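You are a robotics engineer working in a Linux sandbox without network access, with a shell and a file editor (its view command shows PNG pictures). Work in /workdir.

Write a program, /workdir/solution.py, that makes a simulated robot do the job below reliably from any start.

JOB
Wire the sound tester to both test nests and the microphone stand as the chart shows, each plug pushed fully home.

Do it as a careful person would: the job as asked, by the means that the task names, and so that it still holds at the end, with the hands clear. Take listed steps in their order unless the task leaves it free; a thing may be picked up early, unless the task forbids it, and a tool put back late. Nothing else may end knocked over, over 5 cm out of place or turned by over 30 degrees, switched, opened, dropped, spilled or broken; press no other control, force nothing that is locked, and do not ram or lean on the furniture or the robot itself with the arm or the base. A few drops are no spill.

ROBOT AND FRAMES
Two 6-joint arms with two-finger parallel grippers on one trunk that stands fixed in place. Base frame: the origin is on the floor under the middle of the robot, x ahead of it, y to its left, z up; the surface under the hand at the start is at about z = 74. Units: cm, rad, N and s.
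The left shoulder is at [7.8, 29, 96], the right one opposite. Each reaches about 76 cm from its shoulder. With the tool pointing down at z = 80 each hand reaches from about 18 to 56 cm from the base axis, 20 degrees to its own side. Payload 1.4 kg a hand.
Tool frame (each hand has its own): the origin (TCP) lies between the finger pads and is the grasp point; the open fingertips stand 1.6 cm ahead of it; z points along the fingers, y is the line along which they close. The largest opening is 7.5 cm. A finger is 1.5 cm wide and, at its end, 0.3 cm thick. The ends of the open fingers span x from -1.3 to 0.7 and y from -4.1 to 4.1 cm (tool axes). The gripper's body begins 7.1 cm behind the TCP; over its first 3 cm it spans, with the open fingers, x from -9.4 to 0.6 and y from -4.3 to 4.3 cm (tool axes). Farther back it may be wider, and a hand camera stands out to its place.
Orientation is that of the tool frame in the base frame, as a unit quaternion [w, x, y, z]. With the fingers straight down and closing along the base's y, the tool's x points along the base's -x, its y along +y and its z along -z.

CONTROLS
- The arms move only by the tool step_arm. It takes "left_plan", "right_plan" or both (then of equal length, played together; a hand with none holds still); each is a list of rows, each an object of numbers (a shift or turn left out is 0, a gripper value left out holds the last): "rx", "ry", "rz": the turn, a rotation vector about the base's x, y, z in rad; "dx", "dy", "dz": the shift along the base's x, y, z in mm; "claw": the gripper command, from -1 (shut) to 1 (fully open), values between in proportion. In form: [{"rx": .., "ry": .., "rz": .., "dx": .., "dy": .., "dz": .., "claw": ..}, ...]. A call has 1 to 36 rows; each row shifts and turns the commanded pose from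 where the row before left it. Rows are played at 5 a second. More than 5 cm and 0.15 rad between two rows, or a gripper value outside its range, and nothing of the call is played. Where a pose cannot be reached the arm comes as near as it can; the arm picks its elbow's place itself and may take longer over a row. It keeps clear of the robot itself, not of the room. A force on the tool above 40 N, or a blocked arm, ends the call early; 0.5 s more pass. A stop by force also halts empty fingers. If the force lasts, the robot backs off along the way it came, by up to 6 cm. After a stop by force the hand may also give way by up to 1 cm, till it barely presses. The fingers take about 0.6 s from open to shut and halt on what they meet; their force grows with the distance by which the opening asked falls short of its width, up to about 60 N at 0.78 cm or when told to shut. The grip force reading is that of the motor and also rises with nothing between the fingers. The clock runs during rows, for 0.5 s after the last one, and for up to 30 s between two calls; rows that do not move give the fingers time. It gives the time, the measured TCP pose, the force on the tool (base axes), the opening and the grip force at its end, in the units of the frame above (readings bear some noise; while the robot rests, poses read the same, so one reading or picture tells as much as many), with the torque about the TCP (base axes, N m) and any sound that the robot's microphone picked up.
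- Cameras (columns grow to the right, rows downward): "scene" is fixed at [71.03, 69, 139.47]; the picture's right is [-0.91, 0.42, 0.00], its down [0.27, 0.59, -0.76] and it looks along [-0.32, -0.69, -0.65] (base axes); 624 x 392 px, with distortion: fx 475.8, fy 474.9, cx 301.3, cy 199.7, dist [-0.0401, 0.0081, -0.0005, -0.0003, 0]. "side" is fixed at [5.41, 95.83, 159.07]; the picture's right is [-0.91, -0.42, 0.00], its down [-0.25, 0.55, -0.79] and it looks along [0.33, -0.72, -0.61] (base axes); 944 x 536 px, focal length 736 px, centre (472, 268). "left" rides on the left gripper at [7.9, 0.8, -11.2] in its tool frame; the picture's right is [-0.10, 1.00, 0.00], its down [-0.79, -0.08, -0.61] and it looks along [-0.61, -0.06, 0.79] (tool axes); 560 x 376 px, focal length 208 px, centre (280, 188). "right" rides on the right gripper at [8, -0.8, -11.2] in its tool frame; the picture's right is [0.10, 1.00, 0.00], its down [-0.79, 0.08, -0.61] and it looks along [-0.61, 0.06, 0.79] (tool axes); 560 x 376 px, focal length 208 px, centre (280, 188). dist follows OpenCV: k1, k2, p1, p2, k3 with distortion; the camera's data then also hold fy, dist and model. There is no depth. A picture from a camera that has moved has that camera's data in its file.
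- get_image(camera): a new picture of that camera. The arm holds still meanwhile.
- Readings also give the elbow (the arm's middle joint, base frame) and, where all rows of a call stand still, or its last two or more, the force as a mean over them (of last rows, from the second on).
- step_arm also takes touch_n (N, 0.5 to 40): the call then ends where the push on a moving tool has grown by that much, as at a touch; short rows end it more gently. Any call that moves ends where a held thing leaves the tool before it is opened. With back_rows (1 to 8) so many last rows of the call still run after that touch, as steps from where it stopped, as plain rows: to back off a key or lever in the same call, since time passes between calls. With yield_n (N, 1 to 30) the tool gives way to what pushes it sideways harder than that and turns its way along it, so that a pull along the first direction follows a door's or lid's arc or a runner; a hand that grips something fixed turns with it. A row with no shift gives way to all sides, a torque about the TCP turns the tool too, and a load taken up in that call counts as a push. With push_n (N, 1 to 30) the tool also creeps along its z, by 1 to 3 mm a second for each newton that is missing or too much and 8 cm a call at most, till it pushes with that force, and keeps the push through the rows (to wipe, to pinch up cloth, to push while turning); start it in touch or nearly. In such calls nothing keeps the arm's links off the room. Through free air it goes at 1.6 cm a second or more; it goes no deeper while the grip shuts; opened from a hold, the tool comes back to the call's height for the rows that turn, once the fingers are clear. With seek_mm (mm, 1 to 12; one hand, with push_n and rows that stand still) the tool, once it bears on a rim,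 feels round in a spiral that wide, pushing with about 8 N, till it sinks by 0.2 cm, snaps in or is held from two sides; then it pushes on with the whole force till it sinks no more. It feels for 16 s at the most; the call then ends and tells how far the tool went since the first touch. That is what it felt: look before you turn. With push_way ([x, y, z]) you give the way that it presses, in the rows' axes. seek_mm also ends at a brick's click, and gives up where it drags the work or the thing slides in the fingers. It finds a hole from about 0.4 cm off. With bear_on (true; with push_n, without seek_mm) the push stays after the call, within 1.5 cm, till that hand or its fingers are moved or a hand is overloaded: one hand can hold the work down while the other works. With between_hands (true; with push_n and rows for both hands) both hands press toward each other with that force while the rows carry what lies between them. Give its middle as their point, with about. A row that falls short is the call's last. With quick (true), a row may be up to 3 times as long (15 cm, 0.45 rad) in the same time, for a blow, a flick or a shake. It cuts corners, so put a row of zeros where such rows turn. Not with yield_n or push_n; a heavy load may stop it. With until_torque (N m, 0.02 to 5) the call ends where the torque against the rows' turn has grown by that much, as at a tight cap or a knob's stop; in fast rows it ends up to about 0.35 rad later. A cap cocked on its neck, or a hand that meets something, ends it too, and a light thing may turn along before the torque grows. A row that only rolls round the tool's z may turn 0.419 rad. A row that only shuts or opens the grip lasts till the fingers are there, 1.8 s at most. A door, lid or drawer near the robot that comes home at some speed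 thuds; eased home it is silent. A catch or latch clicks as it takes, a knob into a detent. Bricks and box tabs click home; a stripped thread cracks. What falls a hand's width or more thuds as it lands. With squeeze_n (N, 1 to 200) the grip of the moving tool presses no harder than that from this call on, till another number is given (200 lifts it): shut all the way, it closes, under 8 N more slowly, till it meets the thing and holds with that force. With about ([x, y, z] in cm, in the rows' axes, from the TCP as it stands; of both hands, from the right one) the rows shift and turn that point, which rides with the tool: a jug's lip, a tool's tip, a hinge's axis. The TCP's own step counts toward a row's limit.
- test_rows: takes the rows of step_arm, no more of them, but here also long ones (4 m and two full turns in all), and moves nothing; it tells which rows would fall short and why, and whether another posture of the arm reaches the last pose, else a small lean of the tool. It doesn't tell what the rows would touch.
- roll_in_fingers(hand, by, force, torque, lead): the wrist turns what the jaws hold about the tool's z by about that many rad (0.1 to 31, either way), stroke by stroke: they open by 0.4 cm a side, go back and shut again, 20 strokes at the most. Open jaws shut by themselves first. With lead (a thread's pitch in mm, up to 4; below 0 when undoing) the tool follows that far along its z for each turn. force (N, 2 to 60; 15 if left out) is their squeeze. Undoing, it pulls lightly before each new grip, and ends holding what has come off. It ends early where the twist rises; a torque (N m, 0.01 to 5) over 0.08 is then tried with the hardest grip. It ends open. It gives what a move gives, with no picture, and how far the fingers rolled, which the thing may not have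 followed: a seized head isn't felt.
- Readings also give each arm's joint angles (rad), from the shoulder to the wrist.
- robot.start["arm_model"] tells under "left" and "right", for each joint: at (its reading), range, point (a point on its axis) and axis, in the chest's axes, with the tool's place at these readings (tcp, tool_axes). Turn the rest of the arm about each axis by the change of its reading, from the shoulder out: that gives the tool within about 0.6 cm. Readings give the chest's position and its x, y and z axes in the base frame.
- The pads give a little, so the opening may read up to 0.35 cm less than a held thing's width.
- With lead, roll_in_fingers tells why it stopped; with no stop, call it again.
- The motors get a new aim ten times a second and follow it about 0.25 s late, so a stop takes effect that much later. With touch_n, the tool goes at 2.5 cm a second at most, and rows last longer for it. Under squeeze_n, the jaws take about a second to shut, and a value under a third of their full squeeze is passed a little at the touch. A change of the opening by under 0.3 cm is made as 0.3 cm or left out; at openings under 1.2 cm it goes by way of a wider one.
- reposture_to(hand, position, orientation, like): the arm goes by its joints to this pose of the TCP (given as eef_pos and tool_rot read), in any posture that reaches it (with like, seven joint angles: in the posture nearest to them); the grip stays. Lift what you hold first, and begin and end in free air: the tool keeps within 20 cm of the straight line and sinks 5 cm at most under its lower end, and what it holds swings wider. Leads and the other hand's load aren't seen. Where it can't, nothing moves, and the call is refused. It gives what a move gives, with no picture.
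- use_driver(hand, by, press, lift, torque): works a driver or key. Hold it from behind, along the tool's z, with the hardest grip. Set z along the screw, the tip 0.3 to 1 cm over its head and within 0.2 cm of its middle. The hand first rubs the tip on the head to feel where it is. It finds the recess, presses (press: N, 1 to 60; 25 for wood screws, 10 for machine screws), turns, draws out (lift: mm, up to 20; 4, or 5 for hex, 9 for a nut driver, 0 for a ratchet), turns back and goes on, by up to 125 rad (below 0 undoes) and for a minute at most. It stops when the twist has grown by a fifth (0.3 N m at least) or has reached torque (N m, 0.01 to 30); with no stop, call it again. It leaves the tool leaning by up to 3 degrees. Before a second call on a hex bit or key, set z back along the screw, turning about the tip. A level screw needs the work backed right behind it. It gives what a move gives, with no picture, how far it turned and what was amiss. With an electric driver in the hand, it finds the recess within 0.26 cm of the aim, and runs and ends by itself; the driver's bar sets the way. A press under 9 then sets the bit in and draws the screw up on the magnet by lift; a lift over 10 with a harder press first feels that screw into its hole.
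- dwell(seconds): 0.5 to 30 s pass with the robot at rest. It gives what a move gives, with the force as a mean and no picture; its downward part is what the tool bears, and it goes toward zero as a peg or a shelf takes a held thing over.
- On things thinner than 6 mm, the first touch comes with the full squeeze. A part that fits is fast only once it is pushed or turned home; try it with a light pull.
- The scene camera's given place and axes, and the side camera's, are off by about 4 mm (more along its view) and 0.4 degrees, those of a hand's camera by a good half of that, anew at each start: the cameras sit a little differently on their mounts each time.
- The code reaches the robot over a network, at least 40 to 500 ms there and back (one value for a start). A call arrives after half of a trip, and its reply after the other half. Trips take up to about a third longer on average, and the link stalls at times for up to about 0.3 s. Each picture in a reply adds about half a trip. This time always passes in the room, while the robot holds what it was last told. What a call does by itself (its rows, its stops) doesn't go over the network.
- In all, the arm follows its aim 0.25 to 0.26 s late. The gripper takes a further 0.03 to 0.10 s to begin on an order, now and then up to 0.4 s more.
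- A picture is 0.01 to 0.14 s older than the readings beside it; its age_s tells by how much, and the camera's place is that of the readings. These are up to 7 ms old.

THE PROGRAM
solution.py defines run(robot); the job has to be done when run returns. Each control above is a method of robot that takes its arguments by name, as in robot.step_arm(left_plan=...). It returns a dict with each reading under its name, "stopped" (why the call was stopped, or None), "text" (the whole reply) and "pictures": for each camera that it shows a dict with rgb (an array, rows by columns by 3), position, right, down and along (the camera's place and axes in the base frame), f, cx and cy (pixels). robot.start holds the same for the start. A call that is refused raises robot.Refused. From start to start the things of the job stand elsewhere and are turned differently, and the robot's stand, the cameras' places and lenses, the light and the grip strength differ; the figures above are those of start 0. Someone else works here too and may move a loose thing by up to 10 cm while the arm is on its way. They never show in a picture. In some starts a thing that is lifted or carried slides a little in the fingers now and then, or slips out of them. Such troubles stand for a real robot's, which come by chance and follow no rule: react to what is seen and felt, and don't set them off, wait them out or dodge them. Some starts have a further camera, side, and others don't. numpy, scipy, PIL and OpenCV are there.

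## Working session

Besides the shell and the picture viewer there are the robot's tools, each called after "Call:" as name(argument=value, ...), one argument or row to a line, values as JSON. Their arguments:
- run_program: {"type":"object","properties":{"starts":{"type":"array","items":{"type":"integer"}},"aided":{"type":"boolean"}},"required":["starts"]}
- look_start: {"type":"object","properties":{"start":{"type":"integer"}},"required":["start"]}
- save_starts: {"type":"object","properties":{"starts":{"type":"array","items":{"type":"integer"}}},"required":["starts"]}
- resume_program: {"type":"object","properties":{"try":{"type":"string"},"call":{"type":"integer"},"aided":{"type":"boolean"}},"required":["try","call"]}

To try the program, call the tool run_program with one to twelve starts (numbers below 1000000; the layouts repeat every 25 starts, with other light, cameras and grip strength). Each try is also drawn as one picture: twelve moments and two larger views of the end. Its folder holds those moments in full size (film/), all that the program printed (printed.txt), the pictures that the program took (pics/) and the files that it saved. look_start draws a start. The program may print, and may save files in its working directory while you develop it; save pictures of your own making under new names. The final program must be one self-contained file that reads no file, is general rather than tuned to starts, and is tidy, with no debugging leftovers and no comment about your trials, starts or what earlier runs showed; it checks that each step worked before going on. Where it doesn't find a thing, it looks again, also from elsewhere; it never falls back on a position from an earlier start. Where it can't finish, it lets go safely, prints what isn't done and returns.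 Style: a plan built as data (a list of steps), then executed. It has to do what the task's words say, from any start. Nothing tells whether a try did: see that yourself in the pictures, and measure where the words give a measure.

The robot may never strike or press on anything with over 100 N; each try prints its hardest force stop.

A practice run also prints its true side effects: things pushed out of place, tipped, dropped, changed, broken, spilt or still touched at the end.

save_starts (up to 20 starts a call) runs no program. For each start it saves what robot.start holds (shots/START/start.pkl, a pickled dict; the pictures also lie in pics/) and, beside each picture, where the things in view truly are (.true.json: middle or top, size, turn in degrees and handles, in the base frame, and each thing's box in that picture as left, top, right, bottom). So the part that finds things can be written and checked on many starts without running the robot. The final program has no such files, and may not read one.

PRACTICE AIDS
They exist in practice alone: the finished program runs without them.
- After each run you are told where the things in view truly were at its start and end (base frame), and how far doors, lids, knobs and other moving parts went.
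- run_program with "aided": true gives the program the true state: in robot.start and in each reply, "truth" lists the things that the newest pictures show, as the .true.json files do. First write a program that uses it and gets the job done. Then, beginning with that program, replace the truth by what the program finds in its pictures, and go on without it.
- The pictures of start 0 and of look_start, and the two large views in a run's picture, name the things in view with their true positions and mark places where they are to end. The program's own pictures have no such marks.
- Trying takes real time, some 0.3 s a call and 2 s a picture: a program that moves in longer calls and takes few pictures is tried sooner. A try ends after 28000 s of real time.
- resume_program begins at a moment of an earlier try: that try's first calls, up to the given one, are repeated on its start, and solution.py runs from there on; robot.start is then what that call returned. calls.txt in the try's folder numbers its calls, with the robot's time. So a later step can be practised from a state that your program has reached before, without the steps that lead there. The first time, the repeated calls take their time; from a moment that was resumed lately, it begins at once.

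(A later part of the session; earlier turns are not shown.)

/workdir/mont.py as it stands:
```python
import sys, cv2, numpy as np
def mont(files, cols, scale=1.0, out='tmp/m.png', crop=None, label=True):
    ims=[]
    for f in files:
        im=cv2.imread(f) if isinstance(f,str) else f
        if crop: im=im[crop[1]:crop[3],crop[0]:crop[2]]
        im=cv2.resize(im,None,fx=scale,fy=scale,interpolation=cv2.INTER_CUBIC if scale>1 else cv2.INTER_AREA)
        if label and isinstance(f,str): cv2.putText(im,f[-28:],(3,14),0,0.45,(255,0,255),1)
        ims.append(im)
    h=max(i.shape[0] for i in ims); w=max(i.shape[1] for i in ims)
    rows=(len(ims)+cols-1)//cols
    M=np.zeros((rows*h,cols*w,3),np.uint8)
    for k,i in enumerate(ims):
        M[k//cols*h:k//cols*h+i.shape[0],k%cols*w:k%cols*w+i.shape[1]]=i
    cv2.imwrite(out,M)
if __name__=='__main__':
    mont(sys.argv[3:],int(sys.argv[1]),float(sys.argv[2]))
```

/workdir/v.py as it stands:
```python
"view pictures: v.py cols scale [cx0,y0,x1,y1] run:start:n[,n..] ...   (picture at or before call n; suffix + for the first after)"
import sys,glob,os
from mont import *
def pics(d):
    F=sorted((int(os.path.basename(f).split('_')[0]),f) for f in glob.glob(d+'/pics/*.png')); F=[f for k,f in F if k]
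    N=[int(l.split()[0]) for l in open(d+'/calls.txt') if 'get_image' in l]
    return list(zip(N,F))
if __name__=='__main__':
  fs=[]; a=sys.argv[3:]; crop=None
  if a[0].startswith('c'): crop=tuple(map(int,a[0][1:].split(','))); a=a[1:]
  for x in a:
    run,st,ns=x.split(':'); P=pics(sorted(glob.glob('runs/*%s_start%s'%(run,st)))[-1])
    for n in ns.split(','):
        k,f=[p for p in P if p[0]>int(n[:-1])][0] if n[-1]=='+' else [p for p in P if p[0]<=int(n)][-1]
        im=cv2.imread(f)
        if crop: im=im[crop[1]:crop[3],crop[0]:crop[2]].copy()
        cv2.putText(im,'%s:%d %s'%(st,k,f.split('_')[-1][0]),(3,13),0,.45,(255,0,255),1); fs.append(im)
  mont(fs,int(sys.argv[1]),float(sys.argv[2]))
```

View /workdir/tmp/m.png

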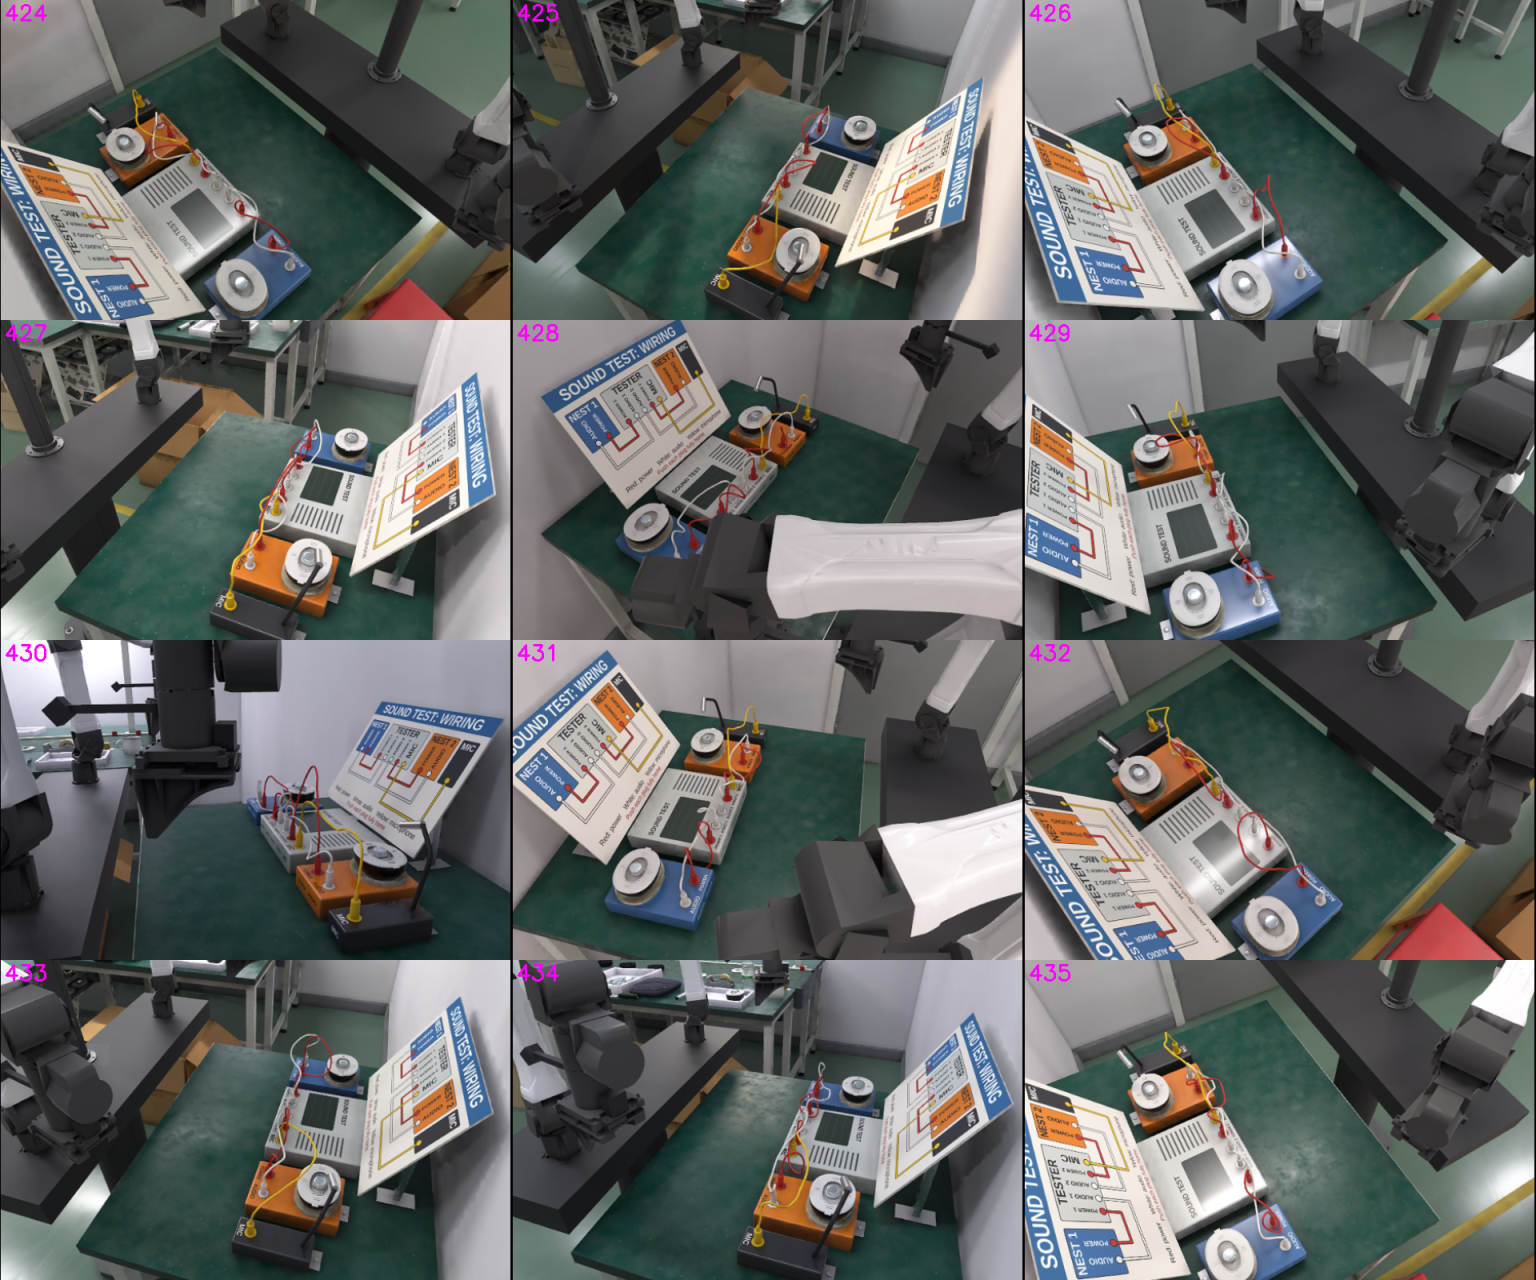

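Call:
run_program(
  starts=[436,437,438,439,440,441,442,443,444,445,446,447],
)

```text
start 436: the program ran to its end; ended at 1528 s after 715 calls; force stops 0; side effects: none; picture: runs/042_start436/film.png
truly, at the start (base frame, cm): red lead middle [37.7, 18.4, 74.3]; red plug middle [29.4, 25.8, 74.6], turned -118.0 degrees; red plug middle [26.9, 21.2, 74.6], turned -118.0 degrees; white lead middle [43.4, 8.1, 74.3]; white plug middle [33.0, 12.0, 74.6], turned -90.0 degrees; white plug middle [32.9, 6.9, 74.6], turned -90.0 degrees; white lead middle [39.2, -7.9, 74.4]; white plug middle [30.7, 0.6, 74.6], turned -126.0 degrees; white plug middle [29.0, -4.8, 74.6], turned -119.0 degrees; red lead middle [35.9, -15.0, 74.3]; red plug middle [26.0, -11.5, 74.6], turned -97.0 degrees; red plug middle [25.0, -16.4, 74.6], turned -96.0 degrees; yellow lead middle [42.1, -18.2, 74.4]; yellow plug middle [30.2, -21.0, 74.7], turned -64.0 degrees; yellow plug middle [32.5, -25.9, 74.7], turned -63.0 degrees; test speaker middle [63.8, 23.0, 80.6], turned -90.0 degrees
truly, at the end (base frame, cm): red lead middle [53.9, 13.0, 82.9]; red plug middle [53.0, 10.0, 80.3], turned 148.0 degrees; red plug middle [53.0, 20.4, 79.7], turned -114.0 degrees; white lead middle [52.0, 13.6, 81.3]; white plug middle [53.0, 25.6, 79.5], turned -176.0 degrees; white plug middle [53.0, 5.5, 80.1], turned -128.0 degrees; white lead middle [54.9, -11.2, 88.2]; white plug middle [53.0, 1.0, 80.1], turned -112.0 degrees; white plug middle [53.0, -23.6, 79.5], turned -20.0 degrees; red lead middle [56.2, -10.1, 89.2]; red plug middle [53.0, -3.5, 80.3], turned -98.0 degrees; red plug middle [53.0, -18.4, 79.7], turned -68.0 degrees; yellow lead middle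 [56.3, -20.2, 87.7]; yellow plug middle [53.0, -8.0, 79.3], turned -93.0 degrees; yellow plug middle [53.0, -33.2, 78.7], turned -86.0 degrees
red lead: something holds the hand back
red lead: the plug is held too near its nose
red lead: the plug doesn't snap in
All leads are plugged in.

start 437: the program ran to its end; ended at 1557 s after 811 calls; force stops 0; side effects: none; picture: runs/042_start437/film.png
truly, at the start (base frame, cm): red lead middle [46.3, 34.5, 74.2]; red plug middle [39.7, 39.9, 74.6], turned -116.0 degrees; red plug middle [37.5, 35.2, 74.6], turned -116.0 degrees; white lead middle [44.9, 21.0, 74.4]; white plug middle [35.5, 25.2, 74.6], turned -98.0 degrees; white plug middle [34.8, 20.1, 74.6], turned -98.0 degrees; white lead middle [37.9, 19.8, 74.3]; white plug middle [26.6, 20.8, 74.6], turned -82.0 degrees; white plug middle [27.3, 15.6, 74.6], turned -82.0 degrees; red lead middle [37.1, -3.9, 74.4]; red plug middle [29.7, 3.8, 74.6], turned -123.0 degrees; red plug middle [27.0, -0.4, 74.6], turned -120.0 degrees; yellow lead middle [42.1, -11.5, 74.4]; yellow plug middle [30.8, -12.3, 74.7], turned -68.0 degrees; yellow plug middle [30.7, -17.7, 74.7], turned -75.0 degrees; test speaker middle [63.8, 38.0, 80.6], turned -90.0 degrees
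truly, at the end (base frame, cm): red lead middle [54.1, 31.9, 88.2]; red plug middle [53.0, 35.4, 79.7], turned -74.0 degrees; red plug middle [53.1, 25.0, 80.3], turned -34.0 degrees; white lead middle [53.9, 29.3, 81.7]; white plug middle [53.0, 40.6, 79.5], turned -158.0 degrees; white plug middle [53.0, 20.5, 80.1], turned -91.0 degrees; white lead middle [52.7, 4.6, 82.8]; white plug middle [53.0, -8.6, 79.5], turned 105.0 degrees; white plug middle [53.0, 16.0, 80.1], turned -5.0 degrees; red lead middle [54.5, 6.1, 82.5]; red plug middle [53.0, -3.4, 79.8], turned 130.0 degrees; red plug middle [52.9, 11.5, 80.3], turned 131.0 degrees; yellow lead middle [56.2, -6.5, 82.6]; yellow plug middle [53.0, 7.0, 79.3], turned -124.0 degrees; yellow plug middle [53.0, -18.2, 78.7], turned -68.0 degrees; test speaker middle [63.8, 38.0, 80.6], turned -90.0 degrees
red lead: the plug isn't where it was
red lead: there is no plug between the fingers
All leads are plugged in.

start 438: the program ran to its end; ended at 1134 s after 643 calls; force stops 0; side effects: none; picture: runs/042_start438/film.png
truly, at the start (base frame, cm): red lead middle [40.3, 31.6, 74.3]; red plug middle [33.3, 40.4, 74.6], turned -100.0 degrees; red plug middle [32.3, 35.4, 74.6], turned -100.0 degrees; white lead middle [36.9, 14.7, 74.3]; white plug middle [26.3, 18.6, 74.6], turned -97.0 degrees; white plug middle [26.3, 13.5, 74.6], turned -98.0 degrees; white lead middle [33.2, 8.2, 74.4]; white plug middle [21.8, 7.1, 74.6], turned -72.0 degrees; white plug middle [23.5, 2.2, 74.6], turned -71.0 degrees; red lead middle [33.5, -13.6, 74.3]; red plug middle [24.7, -7.5, 74.6], turned -111.0 degrees; red plug middle [22.8, -12.3, 74.6], turned -111.0 degrees; yellow lead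 middle [39.6, -25.1, 74.3]; yellow plug middle [28.7, -22.2, 74.7], turned -92.0 degrees; yellow plug middle [28.5, -27.4, 74.7], turned -92.0 degrees; test speaker middle [58.8, 33.0, 80.6], turned -90.0 degrees
truly, at the end (base frame, cm): red lead middle [48.6, 24.8, 81.6]; red plug middle [48.0, 30.4, 79.7], turned -82.0 degrees; red plug middle [47.9, 20.0, 80.3], turned -39.0 degrees; white lead middle [48.8, 23.5, 81.7]; white plug middle [48.0, 35.6, 79.5], turned 160.0 degrees; white plug middle [48.0, 15.5, 80.1], turned -118.0 degrees; white lead middle [46.6, -3.2, 81.0]; white plug middle [48.0, 11.0, 80.1], turned 110.0 degrees; white plug middle [48.0, -13.6, 79.5], turned -169.0 degrees; red lead middle [48.9, -2.4, 82.5]; red plug middle [48.1, 6.5, 80.4], turned 71.0 degrees; red plug middle [48.0, -8.4, 79.7], turned -54.0 degrees; yellow lead middle [49.2, -11.7, 81.2]; yellow plug middle [48.0, 2.0, 79.3], turned -82.0 degrees; yellow plug middle [48.0, -23.2, 78.7], turned -92.0 degrees; test speaker middle [58.8, 33.0, 80.6], turned -90.0 degrees
All leads are plugged in.

start 439: the program ran to its end; ended at 1115 s after 682 calls; force stops 0; side effects: none; picture: runs/042_start439/film.png
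truly, at the start (base frame, cm): red lead middle [46.1, 31.3, 74.3]; red plug middle [38.2, 37.3, 74.6], turned -67.0 degrees; red plug middle [40.2, 32.5, 74.6], turned -67.0 degrees; white lead middle [37.5, 14.0, 74.3]; white plug middle [29.3, 21.4, 74.6], turned -118.0 degrees; white plug middle [26.9, 16.8, 74.6], turned -118.0 degrees; white lead middle [48.5, 7.8, 77.9]; white plug middle [38.7, 10.6, 74.6], turned -70.0 degrees; white plug middle [40.5, 5.7, 74.6], turned -70.0 degrees; red lead middle [37.0, -2.0, 74.3]; red plug middle [28.2, 4.2, 74.6], turned -111.0 degrees; red plug middle [26.4, -0.6, 74.6], turned -111.0 degrees; yellow lead middle [39.5, -14.0, 74.3]; yellow plug middle [27.7, -11.1, 74.7], turned -92.0 degrees; yellow plug middle [27.5, -16.3, 74.7], turned -92.0 degrees; test speaker middle [63.8, -11.0, 80.6], turned -90.0 degrees
truly, at the end (base frame, cm): red lead middle [53.8, 23.6, 81.7]; red plug middle [53.0, 30.4, 79.7], turned -83.0 degrees; red plug middle [53.1, 20.0, 80.4], turned -109.0 degrees; white lead middle [54.0, 22.8, 83.0]; white plug middle [53.0, 35.5, 79.5], turned 123.0 degrees; white plug middle [53.0, 15.5, 80.1], turned -120.0 degrees; white lead middle [52.6, -3.4, 82.0]; white plug middle [53.0, 11.0, 80.1], turned -176.0 degrees; white plug middle [53.0, -13.6, 79.5], turned -169.0 degrees; red lead middle [57.0, -2.7, 86.6]; red plug middle [53.0, 6.5, 80.4], turned -107.0 degrees; red plug middle [53.1, -8.4, 79.8], turned -3.0 degrees; yellow lead middle [55.9, -10.3, 87.8]; yellow plug middle [53.0, 2.0, 79.3], turned -83.0 degrees; yellow plug middle [53.0, -23.2, 78.7], turned -73.0 degrees; test speaker middle [63.8, 33.0, 80.6], turned -90.0 degrees
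All leads are plugged in.

start 440: the program ran to its end; ended at 933 s after 552 calls; force stops 0; side effects: none; picture: runs/042_start440/film.png
truly, at the start (base frame, cm): red lead middle [46.3, 15.0, 74.3]; red plug middle [37.5, 17.1, 74.6], turned -57.0 degrees; red plug middle [40.4, 12.8, 74.6], turned -57.0 degrees; white lead middle [36.1, 4.2, 74.4]; white plug middle [26.7, 10.0, 74.6], turned -110.0 degrees; white plug middle [25.3, 5.0, 74.6], turned -106.0 degrees; white lead middle [38.3, -3.5, 74.4]; white plug middle [27.7, -2.9, 74.6], turned -80.0 degrees; white plug middle [27.2, -7.9, 74.6], turned -79.0 degrees; red lead middle [47.4, -19.5, 74.2]; red plug middle [40.5, -17.2, 74.6], turned -92.0 degrees; red plug middle [40.4, -22.4, 74.6], turned -92.0 degrees; yellow lead middle [42.6, -31.4, 74.3]; yellow plug middle [32.5, -30.3, 74.7], turned -99.0 degrees; yellow plug middle [31.7, -35.4, 74.7], turned -99.0 degrees; test speaker middle [63.8, -26.0, 80.6], turned -90.0 degrees
truly, at the end (base frame, cm): red lead middle [54.4, 6.6, 84.3]; red plug middle [53.0, 15.4, 79.7], turned -97.0 degrees; red plug middle [53.0, 5.0, 80.3], turned -127.0 degrees; white lead middle [52.4, 8.8, 82.0]; white plug middle [53.0, 0.5, 80.1], turned -115.0 degrees; white plug middle [53.0, 20.6, 79.5], turned -39.0 degrees; white lead middle [52.1, -17.8, 81.7]; white plug middle [53.0, -4.0, 80.1], turned 165.0 degrees; white plug middle [53.0, -28.6, 79.5], turned -170.0 degrees; red lead middle [52.5, -14.6, 87.3]; red plug middle [53.0, -8.5, 80.3], turned -56.0 degrees; red plug middle [53.0, -23.3, 79.7], turned -91.0 degrees; yellow lead middle [55.6, -25.1, 87.6]; yellow plug middle [53.0, -13.0, 79.3], turned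 -61.0 degrees; yellow plug middle [53.0, -38.2, 78.7], turned -109.0 degrees
All leads are plugged in.

start 441: the program ran to its end; ended at 1140 s after 630 calls; force stops 0; side effects: none; picture: runs/042_start441/film.png
truly, at the start (base frame, cm): red lead middle [43.6, 33.9, 74.2]; red plug middle [32.7, 36.3, 74.6], turned -75.0 degrees; red plug middle [34.1, 31.3, 74.6], turned -75.0 degrees; white lead middle [45.4, 21.7, 74.3]; white plug middle [35.8, 22.7, 74.6], turned -82.0 degrees; white plug middle [36.5, 17.6, 74.6], turned -82.0 degrees; white lead middle [36.6, 10.1, 74.3]; white plug middle [25.5, 12.8, 74.6], turned -91.0 degrees; white plug middle [25.5, 7.7, 74.6], turned -91.0 degrees; red lead middle [39.4, -6.2, 74.3]; red plug middle [31.3, 0.8, 74.6], turned -117.0 degrees; red plug middle [29.0, -3.8, 74.6], turned -117.0 degrees; yellow lead middle [47.3, -12.9, 74.4]; yellow plug middle [40.9, -16.1, 74.7], turned -95.0 degrees; yellow plug middle [40.4, -21.2, 74.7], turned -95.0 degrees; test speaker middle [63.8, 38.0, 80.6], turned -90.0 degrees
truly, at the end (base frame, cm): red lead middle [53.6, 32.9, 82.0]; red plug middle [53.0, 35.4, 79.7], turned -74.0 degrees; red plug middle [53.1, 25.0, 80.3], turned 56.0 degrees; white lead middle [54.6, 28.5, 87.6]; white plug middle [53.0, 40.6, 79.5], turned -139.0 degrees; white plug middle [53.0, 20.5, 80.1], turned -109.0 degrees; white lead middle [52.8, 3.4, 82.4]; white plug middle [53.0, 16.0, 80.1], turned -116.0 degrees; white plug middle [53.0, -8.6, 79.5], turned -4.0 degrees; red lead middle [55.0, 1.7, 83.4]; red plug middle [53.0, 11.5, 80.3], turned 117.0 degrees; red plug middle [53.0, -3.4, 79.7], turned -65.0 degrees; yellow lead middle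 [50.5, -5.4, 88.1]; yellow plug middle [53.0, 7.0, 79.3], turned -88.0 degrees; yellow plug middle [53.0, -18.2, 78.7], turned -84.0 degrees; test speaker middle [63.8, 38.0, 80.6], turned -90.0 degrees
red lead: something holds the hand back
white lead: the plug is held too near its nose
All leads are plugged in.

start 442: the program ran to its end; ended at 1097 s after 645 calls; force stops 0; side effects: none; picture: runs/042_start442/film.png
truly, at the start (base frame, cm): red lead middle [41.8, 19.8, 74.2]; red plug middle [33.2, 22.7, 74.6], turned -69.0 degrees; red plug middle [35.0, 17.9, 74.6], turned -69.0 degrees; white lead middle [41.3, 5.8, 74.3]; white plug middle [34.7, 8.6, 74.6], turned -110.0 degrees; white plug middle [32.9, 3.8, 74.6], turned -110.0 degrees; white lead middle [29.2, 4.3, 74.3]; white plug middle [21.0, 10.4, 74.6], turned -64.0 degrees; white plug middle [23.2, 5.7, 74.6], turned -64.0 degrees; red lead middle [39.7, -14.7, 74.3]; red plug middle [29.5, -13.6, 74.6], turned -79.0 degrees; red plug middle [30.5, -18.7, 74.6], turned -79.0 degrees; yellow lead middle [42.4, -42.4, 74.1]; yellow plug middle [34.4, -33.2, 74.7], turned -128.0 degrees; yellow plug middle [31.3, -37.3, 74.7], turned -128.0 degrees; test speaker middle [58.8, -21.0, 80.6], turned -90.0 degrees
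truly, at the end (base frame, cm): red lead middle [52.2, 12.2, 86.1]; red plug middle [48.0, 20.4, 79.7], turned -94.0 degrees; red plug middle [48.1, 10.0, 80.3], turned -125.0 degrees; white lead middle [46.3, -12.6, 82.4]; white plug middle [48.0, -23.6, 79.5], turned 160.0 degrees; white plug middle [48.0, 1.0, 80.1], turned -27.0 degrees; white lead middle [46.8, 13.4, 81.3]; white plug middle [48.0, 25.6, 79.5], turned -117.0 degrees; white plug middle [48.0, 5.5, 80.1], turned -121.0 degrees; red lead middle [49.7, -11.5, 89.1]; red plug middle [48.0, -3.5, 80.3], turned -85.0 degrees; red plug middle [48.0, -18.4, 79.7], turned -84.0 degrees; yellow lead middle [48.3, -22.2, 81.2]; yellow plug middle [48.0, -8.0, 79.3], turned -109.0 degrees; yellow plug middle [48.0, -33.2, 78.7], turned -86.0 degrees; test speaker middle [58.8, 23.0, 80.6], turned -90.0 degrees
white lead: the plug doesn't snap in
white lead: the plug isn't where it was
All leads are plugged in.

start 443: the program ran to its end; ended at 1408 s after 730 calls; force stops 0; side effects: none; picture: runs/042_start443/film.png
truly, at the start (base frame, cm): red lead middle [47.3, 38.9, 74.2]; red plug middle [37.2, 34.1, 74.6], turned -51.0 degrees; red plug middle [40.4, 30.1, 74.6], turned -51.0 degrees; white lead middle [45.4, 12.1, 74.3]; white plug middle [37.1, 15.8, 74.6], turned -109.0 degrees; white plug middle [35.5, 10.9, 74.6], turned -109.0 degrees; white lead middle [35.8, -0.2, 74.2]; white plug middle [25.0, 2.6, 74.6], turned -96.0 degrees; white plug middle [24.4, -2.5, 74.6], turned -96.0 degrees; red lead middle [45.4, -9.5, 74.3]; red plug middle [37.6, -5.7, 74.6], turned -113.0 degrees; red plug middle [35.6, -10.5, 74.6], turned -113.0 degrees; yellow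 lead middle [45.8, -22.5, 74.3]; yellow plug middle [36.5, -25.2, 74.7], turned -70.0 degrees; yellow plug middle [38.2, -30.0, 74.7], turned -70.0 degrees; test speaker middle [63.8, -16.0, 80.6], turned -90.0 degrees
truly, at the end (base frame, cm): red lead middle [53.5, 22.0, 81.6]; red plug middle [53.0, 25.4, 79.7], turned -84.0 degrees; red plug middle [53.1, 15.0, 80.3], turned -169.0 degrees; white lead middle [54.0, 19.7, 81.4]; white plug middle [53.0, 30.6, 79.5], turned -105.0 degrees; white plug middle [53.0, 10.5, 80.1], turned -123.0 degrees; white lead middle [55.0, -5.1, 86.5]; white plug middle [53.0, -18.6, 79.5], turned 149.0 degrees; white plug middle [53.0, 6.0, 80.1], turned -130.0 degrees; red lead middle [53.2, -7.2, 82.1]; red plug middle [53.0, 1.5, 80.3], turned -149.0 degrees; red plug middle [53.0, -13.4, 79.7], turned -63.0 degrees; yellow lead middle [56.1, -16.0, 87.0]; yellow plug middle [53.0, -3.0, 79.3], turned -86.0 degrees; yellow plug middle [53.0, -28.2, 78.7], turned -97.0 degrees; test speaker middle [63.8, 28.0, 80.6], turned -90.0 degrees
white lead: the fingers can't get down to the plug
red lead: the plug doesn't snap in
All leads are plugged in.

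start 444: the program ran to its end; ended at 1477 s after 756 calls; force stops 0; side effects: none; picture: runs/042_start444/film.png
truly, at the start (base frame, cm): red lead middle [38.2, 31.3, 74.3]; red plug middle [30.0, 38.8, 74.6], turned -119.0 degrees; red plug middle [27.5, 34.3, 74.6], turned -119.0 degrees; white lead middle [41.8, 19.5, 74.3]; white plug middle [35.1, 22.0, 74.6], turned -114.0 degrees; white plug middle [33.0, 17.3, 74.6], turned -114.0 degrees; white lead middle [38.1, 9.7, 74.2]; white plug middle [27.1, 11.8, 74.6], turned -83.0 degrees; white plug middle [27.7, 6.7, 74.6], turned -83.0 degrees; red lead middle [30.5, 2.0, 74.3]; red plug middle [19.9, 0.6, 74.6], turned -68.0 degrees; red plug middle [21.8, -4.3, 74.6], turned -69.0 degrees; yellow lead middle [38.2, -13.8, 74.3]; yellow plug middle [26.9, -17.8, 74.7], turned -63.0 degrees; yellow plug middle [29.3, -22.4, 74.7], turned -63.0 degrees; test speaker middle [58.8, 38.0, 80.6], turned -90.0 degrees
truly, at the end (base frame, cm): red lead middle [54.1, 30.2, 85.2]; red plug middle [48.0, 35.4, 79.7], turned -74.0 degrees; red plug middle [48.0, 25.0, 80.3], turned -36.0 degrees; white lead middle [50.9, 30.6, 86.6]; white plug middle [48.0, 40.6, 79.5], turned -139.0 degrees; white plug middle [48.0, 20.5, 80.1], turned -111.0 degrees; white lead middle [46.6, 1.8, 81.4]; white plug middle [48.0, 16.0, 80.1], turned 98.0 degrees; white plug middle [48.0, -8.6, 79.5], turned -130.0 degrees; red lead middle [51.2, 4.5, 89.0]; red plug middle [48.0, 11.5, 80.3], turned -177.0 degrees; red plug middle [48.0, -3.4, 79.7], turned -67.0 degrees; yellow lead middle [52.4, -5.9, 86.2]; yellow plug middle [48.0, 7.0, 79.3], turned -126.0 degrees; yellow plug middle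 [48.0, -18.2, 78.7], turned -84.0 degrees; test speaker middle [58.8, 38.0, 80.6], turned -90.0 degrees
white lead: the plug is held too near its nose
All leads are plugged in.

start 445: the program ran to its end; ended at 1241 s after 738 calls; force stops 0; side effects: none; picture: runs/042_start445/film.png
truly, at the start (base frame, cm): red lead middle [47.0, 20.7, 74.2]; red plug middle [39.5, 25.7, 74.6], turned -82.0 degrees; red plug middle [40.3, 20.6, 74.6], turned -82.0 degrees; white lead middle [43.6, 4.6, 74.3]; white plug middle [35.4, 8.4, 74.6], turned -124.0 degrees; white plug middle [32.6, 4.1, 74.6], turned -124.0 degrees; white lead middle [46.8, -4.6, 74.2]; white plug middle [39.0, -0.4, 74.6], turned -86.0 degrees; white plug middle [39.4, -5.6, 74.6], turned -86.0 degrees; red lead middle [33.6, -6.7, 74.3]; red plug middle [25.0, 0.5, 74.6], turned -97.0 degrees; red plug middle [24.4, -4.7, 74.6], turned -97.0 degrees; yellow lead middle [46.9, -26.0, 74.3]; yellow plug middle [39.3, -23.4, 74.7], turned -107.0 degrees; yellow plug middle [37.7, -28.3, 74.7], turned -107.0 degrees; test speaker middle [63.8, -21.0, 80.6], turned -90.0 degrees
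truly, at the end (base frame, cm): red lead middle [51.0, 12.1, 87.0]; red plug middle [53.0, 20.4, 79.7], turned -95.0 degrees; red plug middle [53.0, 10.0, 80.3], turned -122.0 degrees; white lead middle [52.9, 13.9, 81.4]; white plug middle [53.0, 25.6, 79.5], turned 130.0 degrees; white plug middle [53.0, 5.5, 80.1], turned -127.0 degrees; white lead middle [51.8, -12.6, 81.3]; white plug middle [53.0, -23.6, 79.5], turned -74.0 degrees; white plug middle [53.0, 1.0, 80.1], turned -97.0 degrees; red lead middle [51.0, -12.2, 85.1]; red plug middle [53.0, -3.5, 80.3], turned -105.0 degrees; red plug middle [53.0, -18.4, 79.7], turned 71.0 degrees; yellow lead middle [52.6, -21.9, 87.2]; yellow plug middle [53.0, -8.0, 79.3], turned -36.0 degrees; yellow plug middle [53.0, -33.2, 78.7], turned -101.0 degrees; test speaker middle [63.8, -21.0, 80.6], turned -90.0 degrees
red lead: the plug doesn't snap in
All leads are plugged in.

start 446: the program ran to its end; ended at 1124 s after 526 calls; force stops 0; side effects: none; picture: runs/042_start446/film.png
truly, at the start (base frame, cm): red lead middle [37.4, 37.6, 74.3]; red plug middle [26.3, 37.3, 74.6], turned -75.0 degrees; red plug middle [27.6, 32.3, 74.6], turned -75.0 degrees; white lead middle [39.9, 13.2, 74.3]; white plug middle [29.5, 14.7, 74.6], turned -65.0 degrees; white plug middle [31.7, 10.0, 74.6], turned -65.0 degrees; white lead middle [38.8, 0.5, 74.2]; white plug middle [30.3, 4.4, 74.6], turned -121.0 degrees; white plug middle [27.6, 0.0, 74.6], turned -121.0 degrees; red lead middle [32.2, -11.7, 74.3]; red plug middle [21.6, -9.8, 74.6], turned -86.0 degrees; red plug middle [22.0, -15.0, 74.6], turned -86.0 degrees; yellow lead middle [42.5, -22.8, 74.3]; yellow plug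 middle [36.9, -21.7, 74.7], turned -116.0 degrees; yellow plug middle [34.6, -26.4, 74.7], turned -116.0 degrees; test speaker middle [58.8, -16.0, 80.6], turned -90.0 degrees
truly, at the end (base frame, cm): red lead middle [48.1, 24.3, 82.0]; red plug middle [48.0, 25.4, 79.7], turned -87.0 degrees; red plug middle [48.0, 15.0, 80.3], turned 5.0 degrees; white lead middle [48.3, 18.1, 82.6]; white plug middle [48.0, 30.6, 79.5], turned -170.0 degrees; white plug middle [48.0, 10.5, 80.1], turned -125.0 degrees; white lead middle [47.5, -3.9, 82.1]; white plug middle [48.0, 6.0, 80.1], turned -111.0 degrees; white plug middle [48.0, -18.6, 79.5], turned -13.0 degrees; red lead middle [48.5, -4.7, 84.5]; red plug middle [48.0, 1.5, 80.3], turned -152.0 degrees; red plug middle [48.0, -13.4, 79.7], turned -78.0 degrees; yellow lead middle [48.3, -16.5, 87.6]; yellow plug middle [48.0, -3.0, 79.3], turned -29.0 degrees; yellow plug middle [48.0, -28.2, 78.7], turned -92.0 degrees; test speaker middle [58.8, 28.0, 80.6], turned -90.0 degrees
All leads are plugged in.

start 447: the program ran to its end; ended at 1072 s after 641 calls; force stops 0; side effects: none; picture: runs/042_start447/film.png
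truly, at the start (base frame, cm): red lead middle [47.3, 38.1, 76.6]; red plug middle [41.4, 47.3, 74.6], turned -127.0 degrees; red plug middle [38.3, 43.2, 74.6], turned -127.0 degrees; white lead middle [40.7, 28.9, 74.3]; white plug middle [29.8, 27.6, 74.6], turned -69.0 degrees; white plug middle [31.6, 22.7, 74.6], turned -69.0 degrees; white lead middle [40.4, 6.9, 74.3]; white plug middle [30.1, 11.7, 74.6], turned -102.0 degrees; white plug middle [29.0, 6.7, 74.6], turned -102.0 degrees; red lead middle [49.7, -1.3, 76.8]; red plug middle [40.9, 3.8, 74.6], turned -106.0 degrees; red plug middle [39.4, -1.2, 74.6], turned -106.0 degrees; yellow lead middle [45.2, -12.1, 74.3]; yellow plug middle [34.7, -15.3, 74.7], turned -63.0 degrees; yellow plug middle [37.0, -19.9, 74.7], turned -64.0 degrees; test speaker middle [63.8, 38.0, 80.6], turned -90.0 degrees
truly, at the end (base frame, cm): red lead middle [57.5, 30.2, 87.0]; red plug middle [53.0, 35.4, 79.7], turned -73.0 degrees; red plug middle [53.0, 25.0, 80.3], turned -32.0 degrees; white lead middle [55.8, 30.5, 88.1]; white plug middle [53.0, 40.6, 79.5], turned -129.0 degrees; white plug middle [53.0, 20.5, 80.1], turned -91.0 degrees; white lead middle [53.4, 3.5, 84.6]; white plug middle [53.0, 16.0, 80.1], turned -117.0 degrees; white plug middle [53.0, -8.6, 79.5], turned -19.0 degrees; red lead middle [51.8, 4.8, 89.9]; red plug middle [53.0, 11.5, 80.3], turned -152.0 degrees; red plug middle [53.0, -3.4, 79.7], turned -71.0 degrees; yellow lead middle [55.9, -6.2, 87.6]; yellow plug middle [53.0, 7.0, 79.3], turned -124.0 degrees; yellow plug middle [53.0, -18.2, 78.7], turned -84.0 degrees; test speaker middle [63.8, 38.0, 80.6], turned -90.0 degrees
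All leads are plugged in.
```

```bash
cd /workdir && for d in 041_start434 042_start437; do echo == $d; grep -B14 reposture runs/$d/calls.txt | awk '{printf "%s:%s:%s ", $1,$2,substr($4,1,3)} END{print ""}'; done
cmp solution.py final_041.py && cmp solution.py runs/042_start447/solution.py && echo same; grep -n -i 'truth\|open(\|pickle\|imwrite\|log(.*,\|SPY\|trial\|practice\|earlier run' solution.py; grep -n '^import\|^from' solution.py; cat runs/04[12]_start*/printed.txt | sed 's/^[a-z]* lead: //; s/row [0-9]* ([a-z]* hand)//' | cut -c1-70 | sort | uniq -c
```

```text
== 041_start434
398:759.8:ste 399:760.0:get 400:763.2:ste 401:765.8:ste 402:766.0:get 403:769.4:ste 404:769.6:get 405:771.7:ste 406:773.9:ste 407:775.2:ste 408:776.9:ste 409:779.9:ste 410:781.6:ste 411:783.0:ste 412:783.9:rep 413:784.9:rep --:: 801:1458.3:ste 802:1458.6:get 803:1463.1:ste 804:1463.3:get 805:1465.9:ste 806:1467.6:ste 807:1470.0:ste 808:1474.5:ste 809:1477.1:ste 810:1478.7:ste 811:1480.4:ste 812:1482.5:ste 813:1484.1:ste 814:1485.5:ste 815:1486.5:rep 816:1487.4:rep 
== 042_start437
316:591.2:ste 317:591.5:get 318:596.1:ste 319:596.4:get 320:600.0:ste 321:600.3:get 322:603.5:ste 323:603.8:get 324:608.4:ste 325:613.4:ste 326:613.7:get 327:617.4:ste 328:619.0:ste 329:620.7:ste 330:621.7:rep 331:622.7:rep --:: 338:641.3:get 339:644.5:ste 340:644.8:get 341:648.3:ste 342:652.5:ste 343:652.9:get 344:655.8:ste 345:657.2:ste 346:658.6:ste 347:660.1:ste 348:661.5:ste 349:663.7:ste 350:665.2:ste 351:667.4:ste 352:668.4:rep 353:672.5:ste 354:674.3:ste 355:675.7:ste 356:676.8:rep 
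same
141:                     0.1 * np.log(total)], -1).astype(np.float32)
345:    ring, middle = (np.log(sample(view.rgb, view.project(points))[..., 0] + 15) for points in (rings, middles))
405:            level = np.log(np.minimum(rgb[..., 0], 1.15 * rgb[..., 2]) + 20)
555:        return np.log(sample(view.lab, view.project(points, *mount))[:, 0] + 10)
1209:        for trial in range(4):
1212:            tilted = self.tilt_on_edge(lead.sides(self.edge, y)[trial])
6:import itertools
7:import re
8:from dataclasses import dataclass, replace
9:from functools import partial
11:import cv2
12:import numpy as np
13:from scipy import ndimage
14:from scipy.spatial.transform import Rotation
     24 All leads are plugged in.
      2 something holds the hand back
      2 stopped in : the force on the tool passed its limit at 40 N (the readi
      1 stopped in : the force on the tool passed its limit at 42 N (the readi
      1 the fingers can't get down to the plug
      2 the pin doesn't find the hole
      8 the plug doesn't snap in
      3 the plug is held too near its nose
      2 the plug isn't where it was
      4 the plug won't tilt in the fingers
      2 there is no plug between the fingers
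```

```bash
cd /workdir && python v.py 3 0.9 041:434:402,404,413+ 042:437:326,343,356+
```

```text
(no output)
```

View /workdir/tmp/m.png

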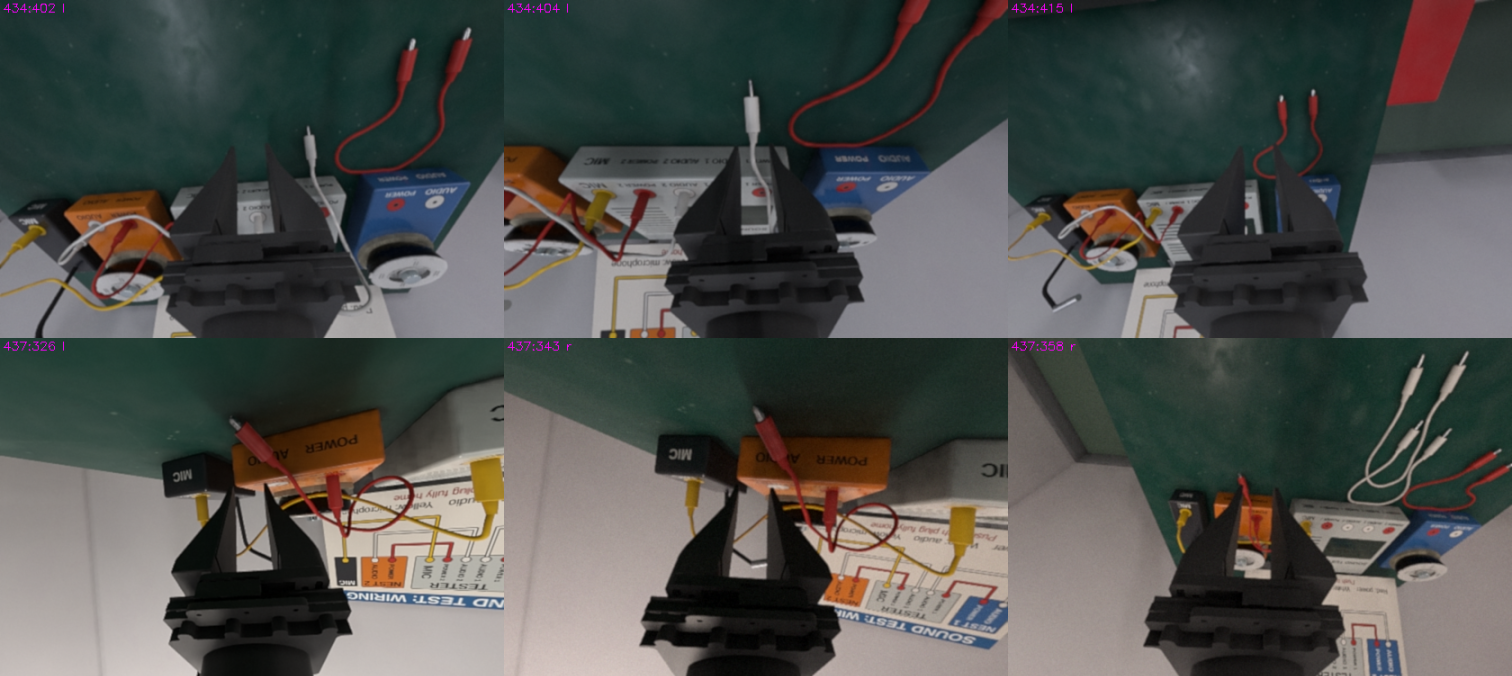

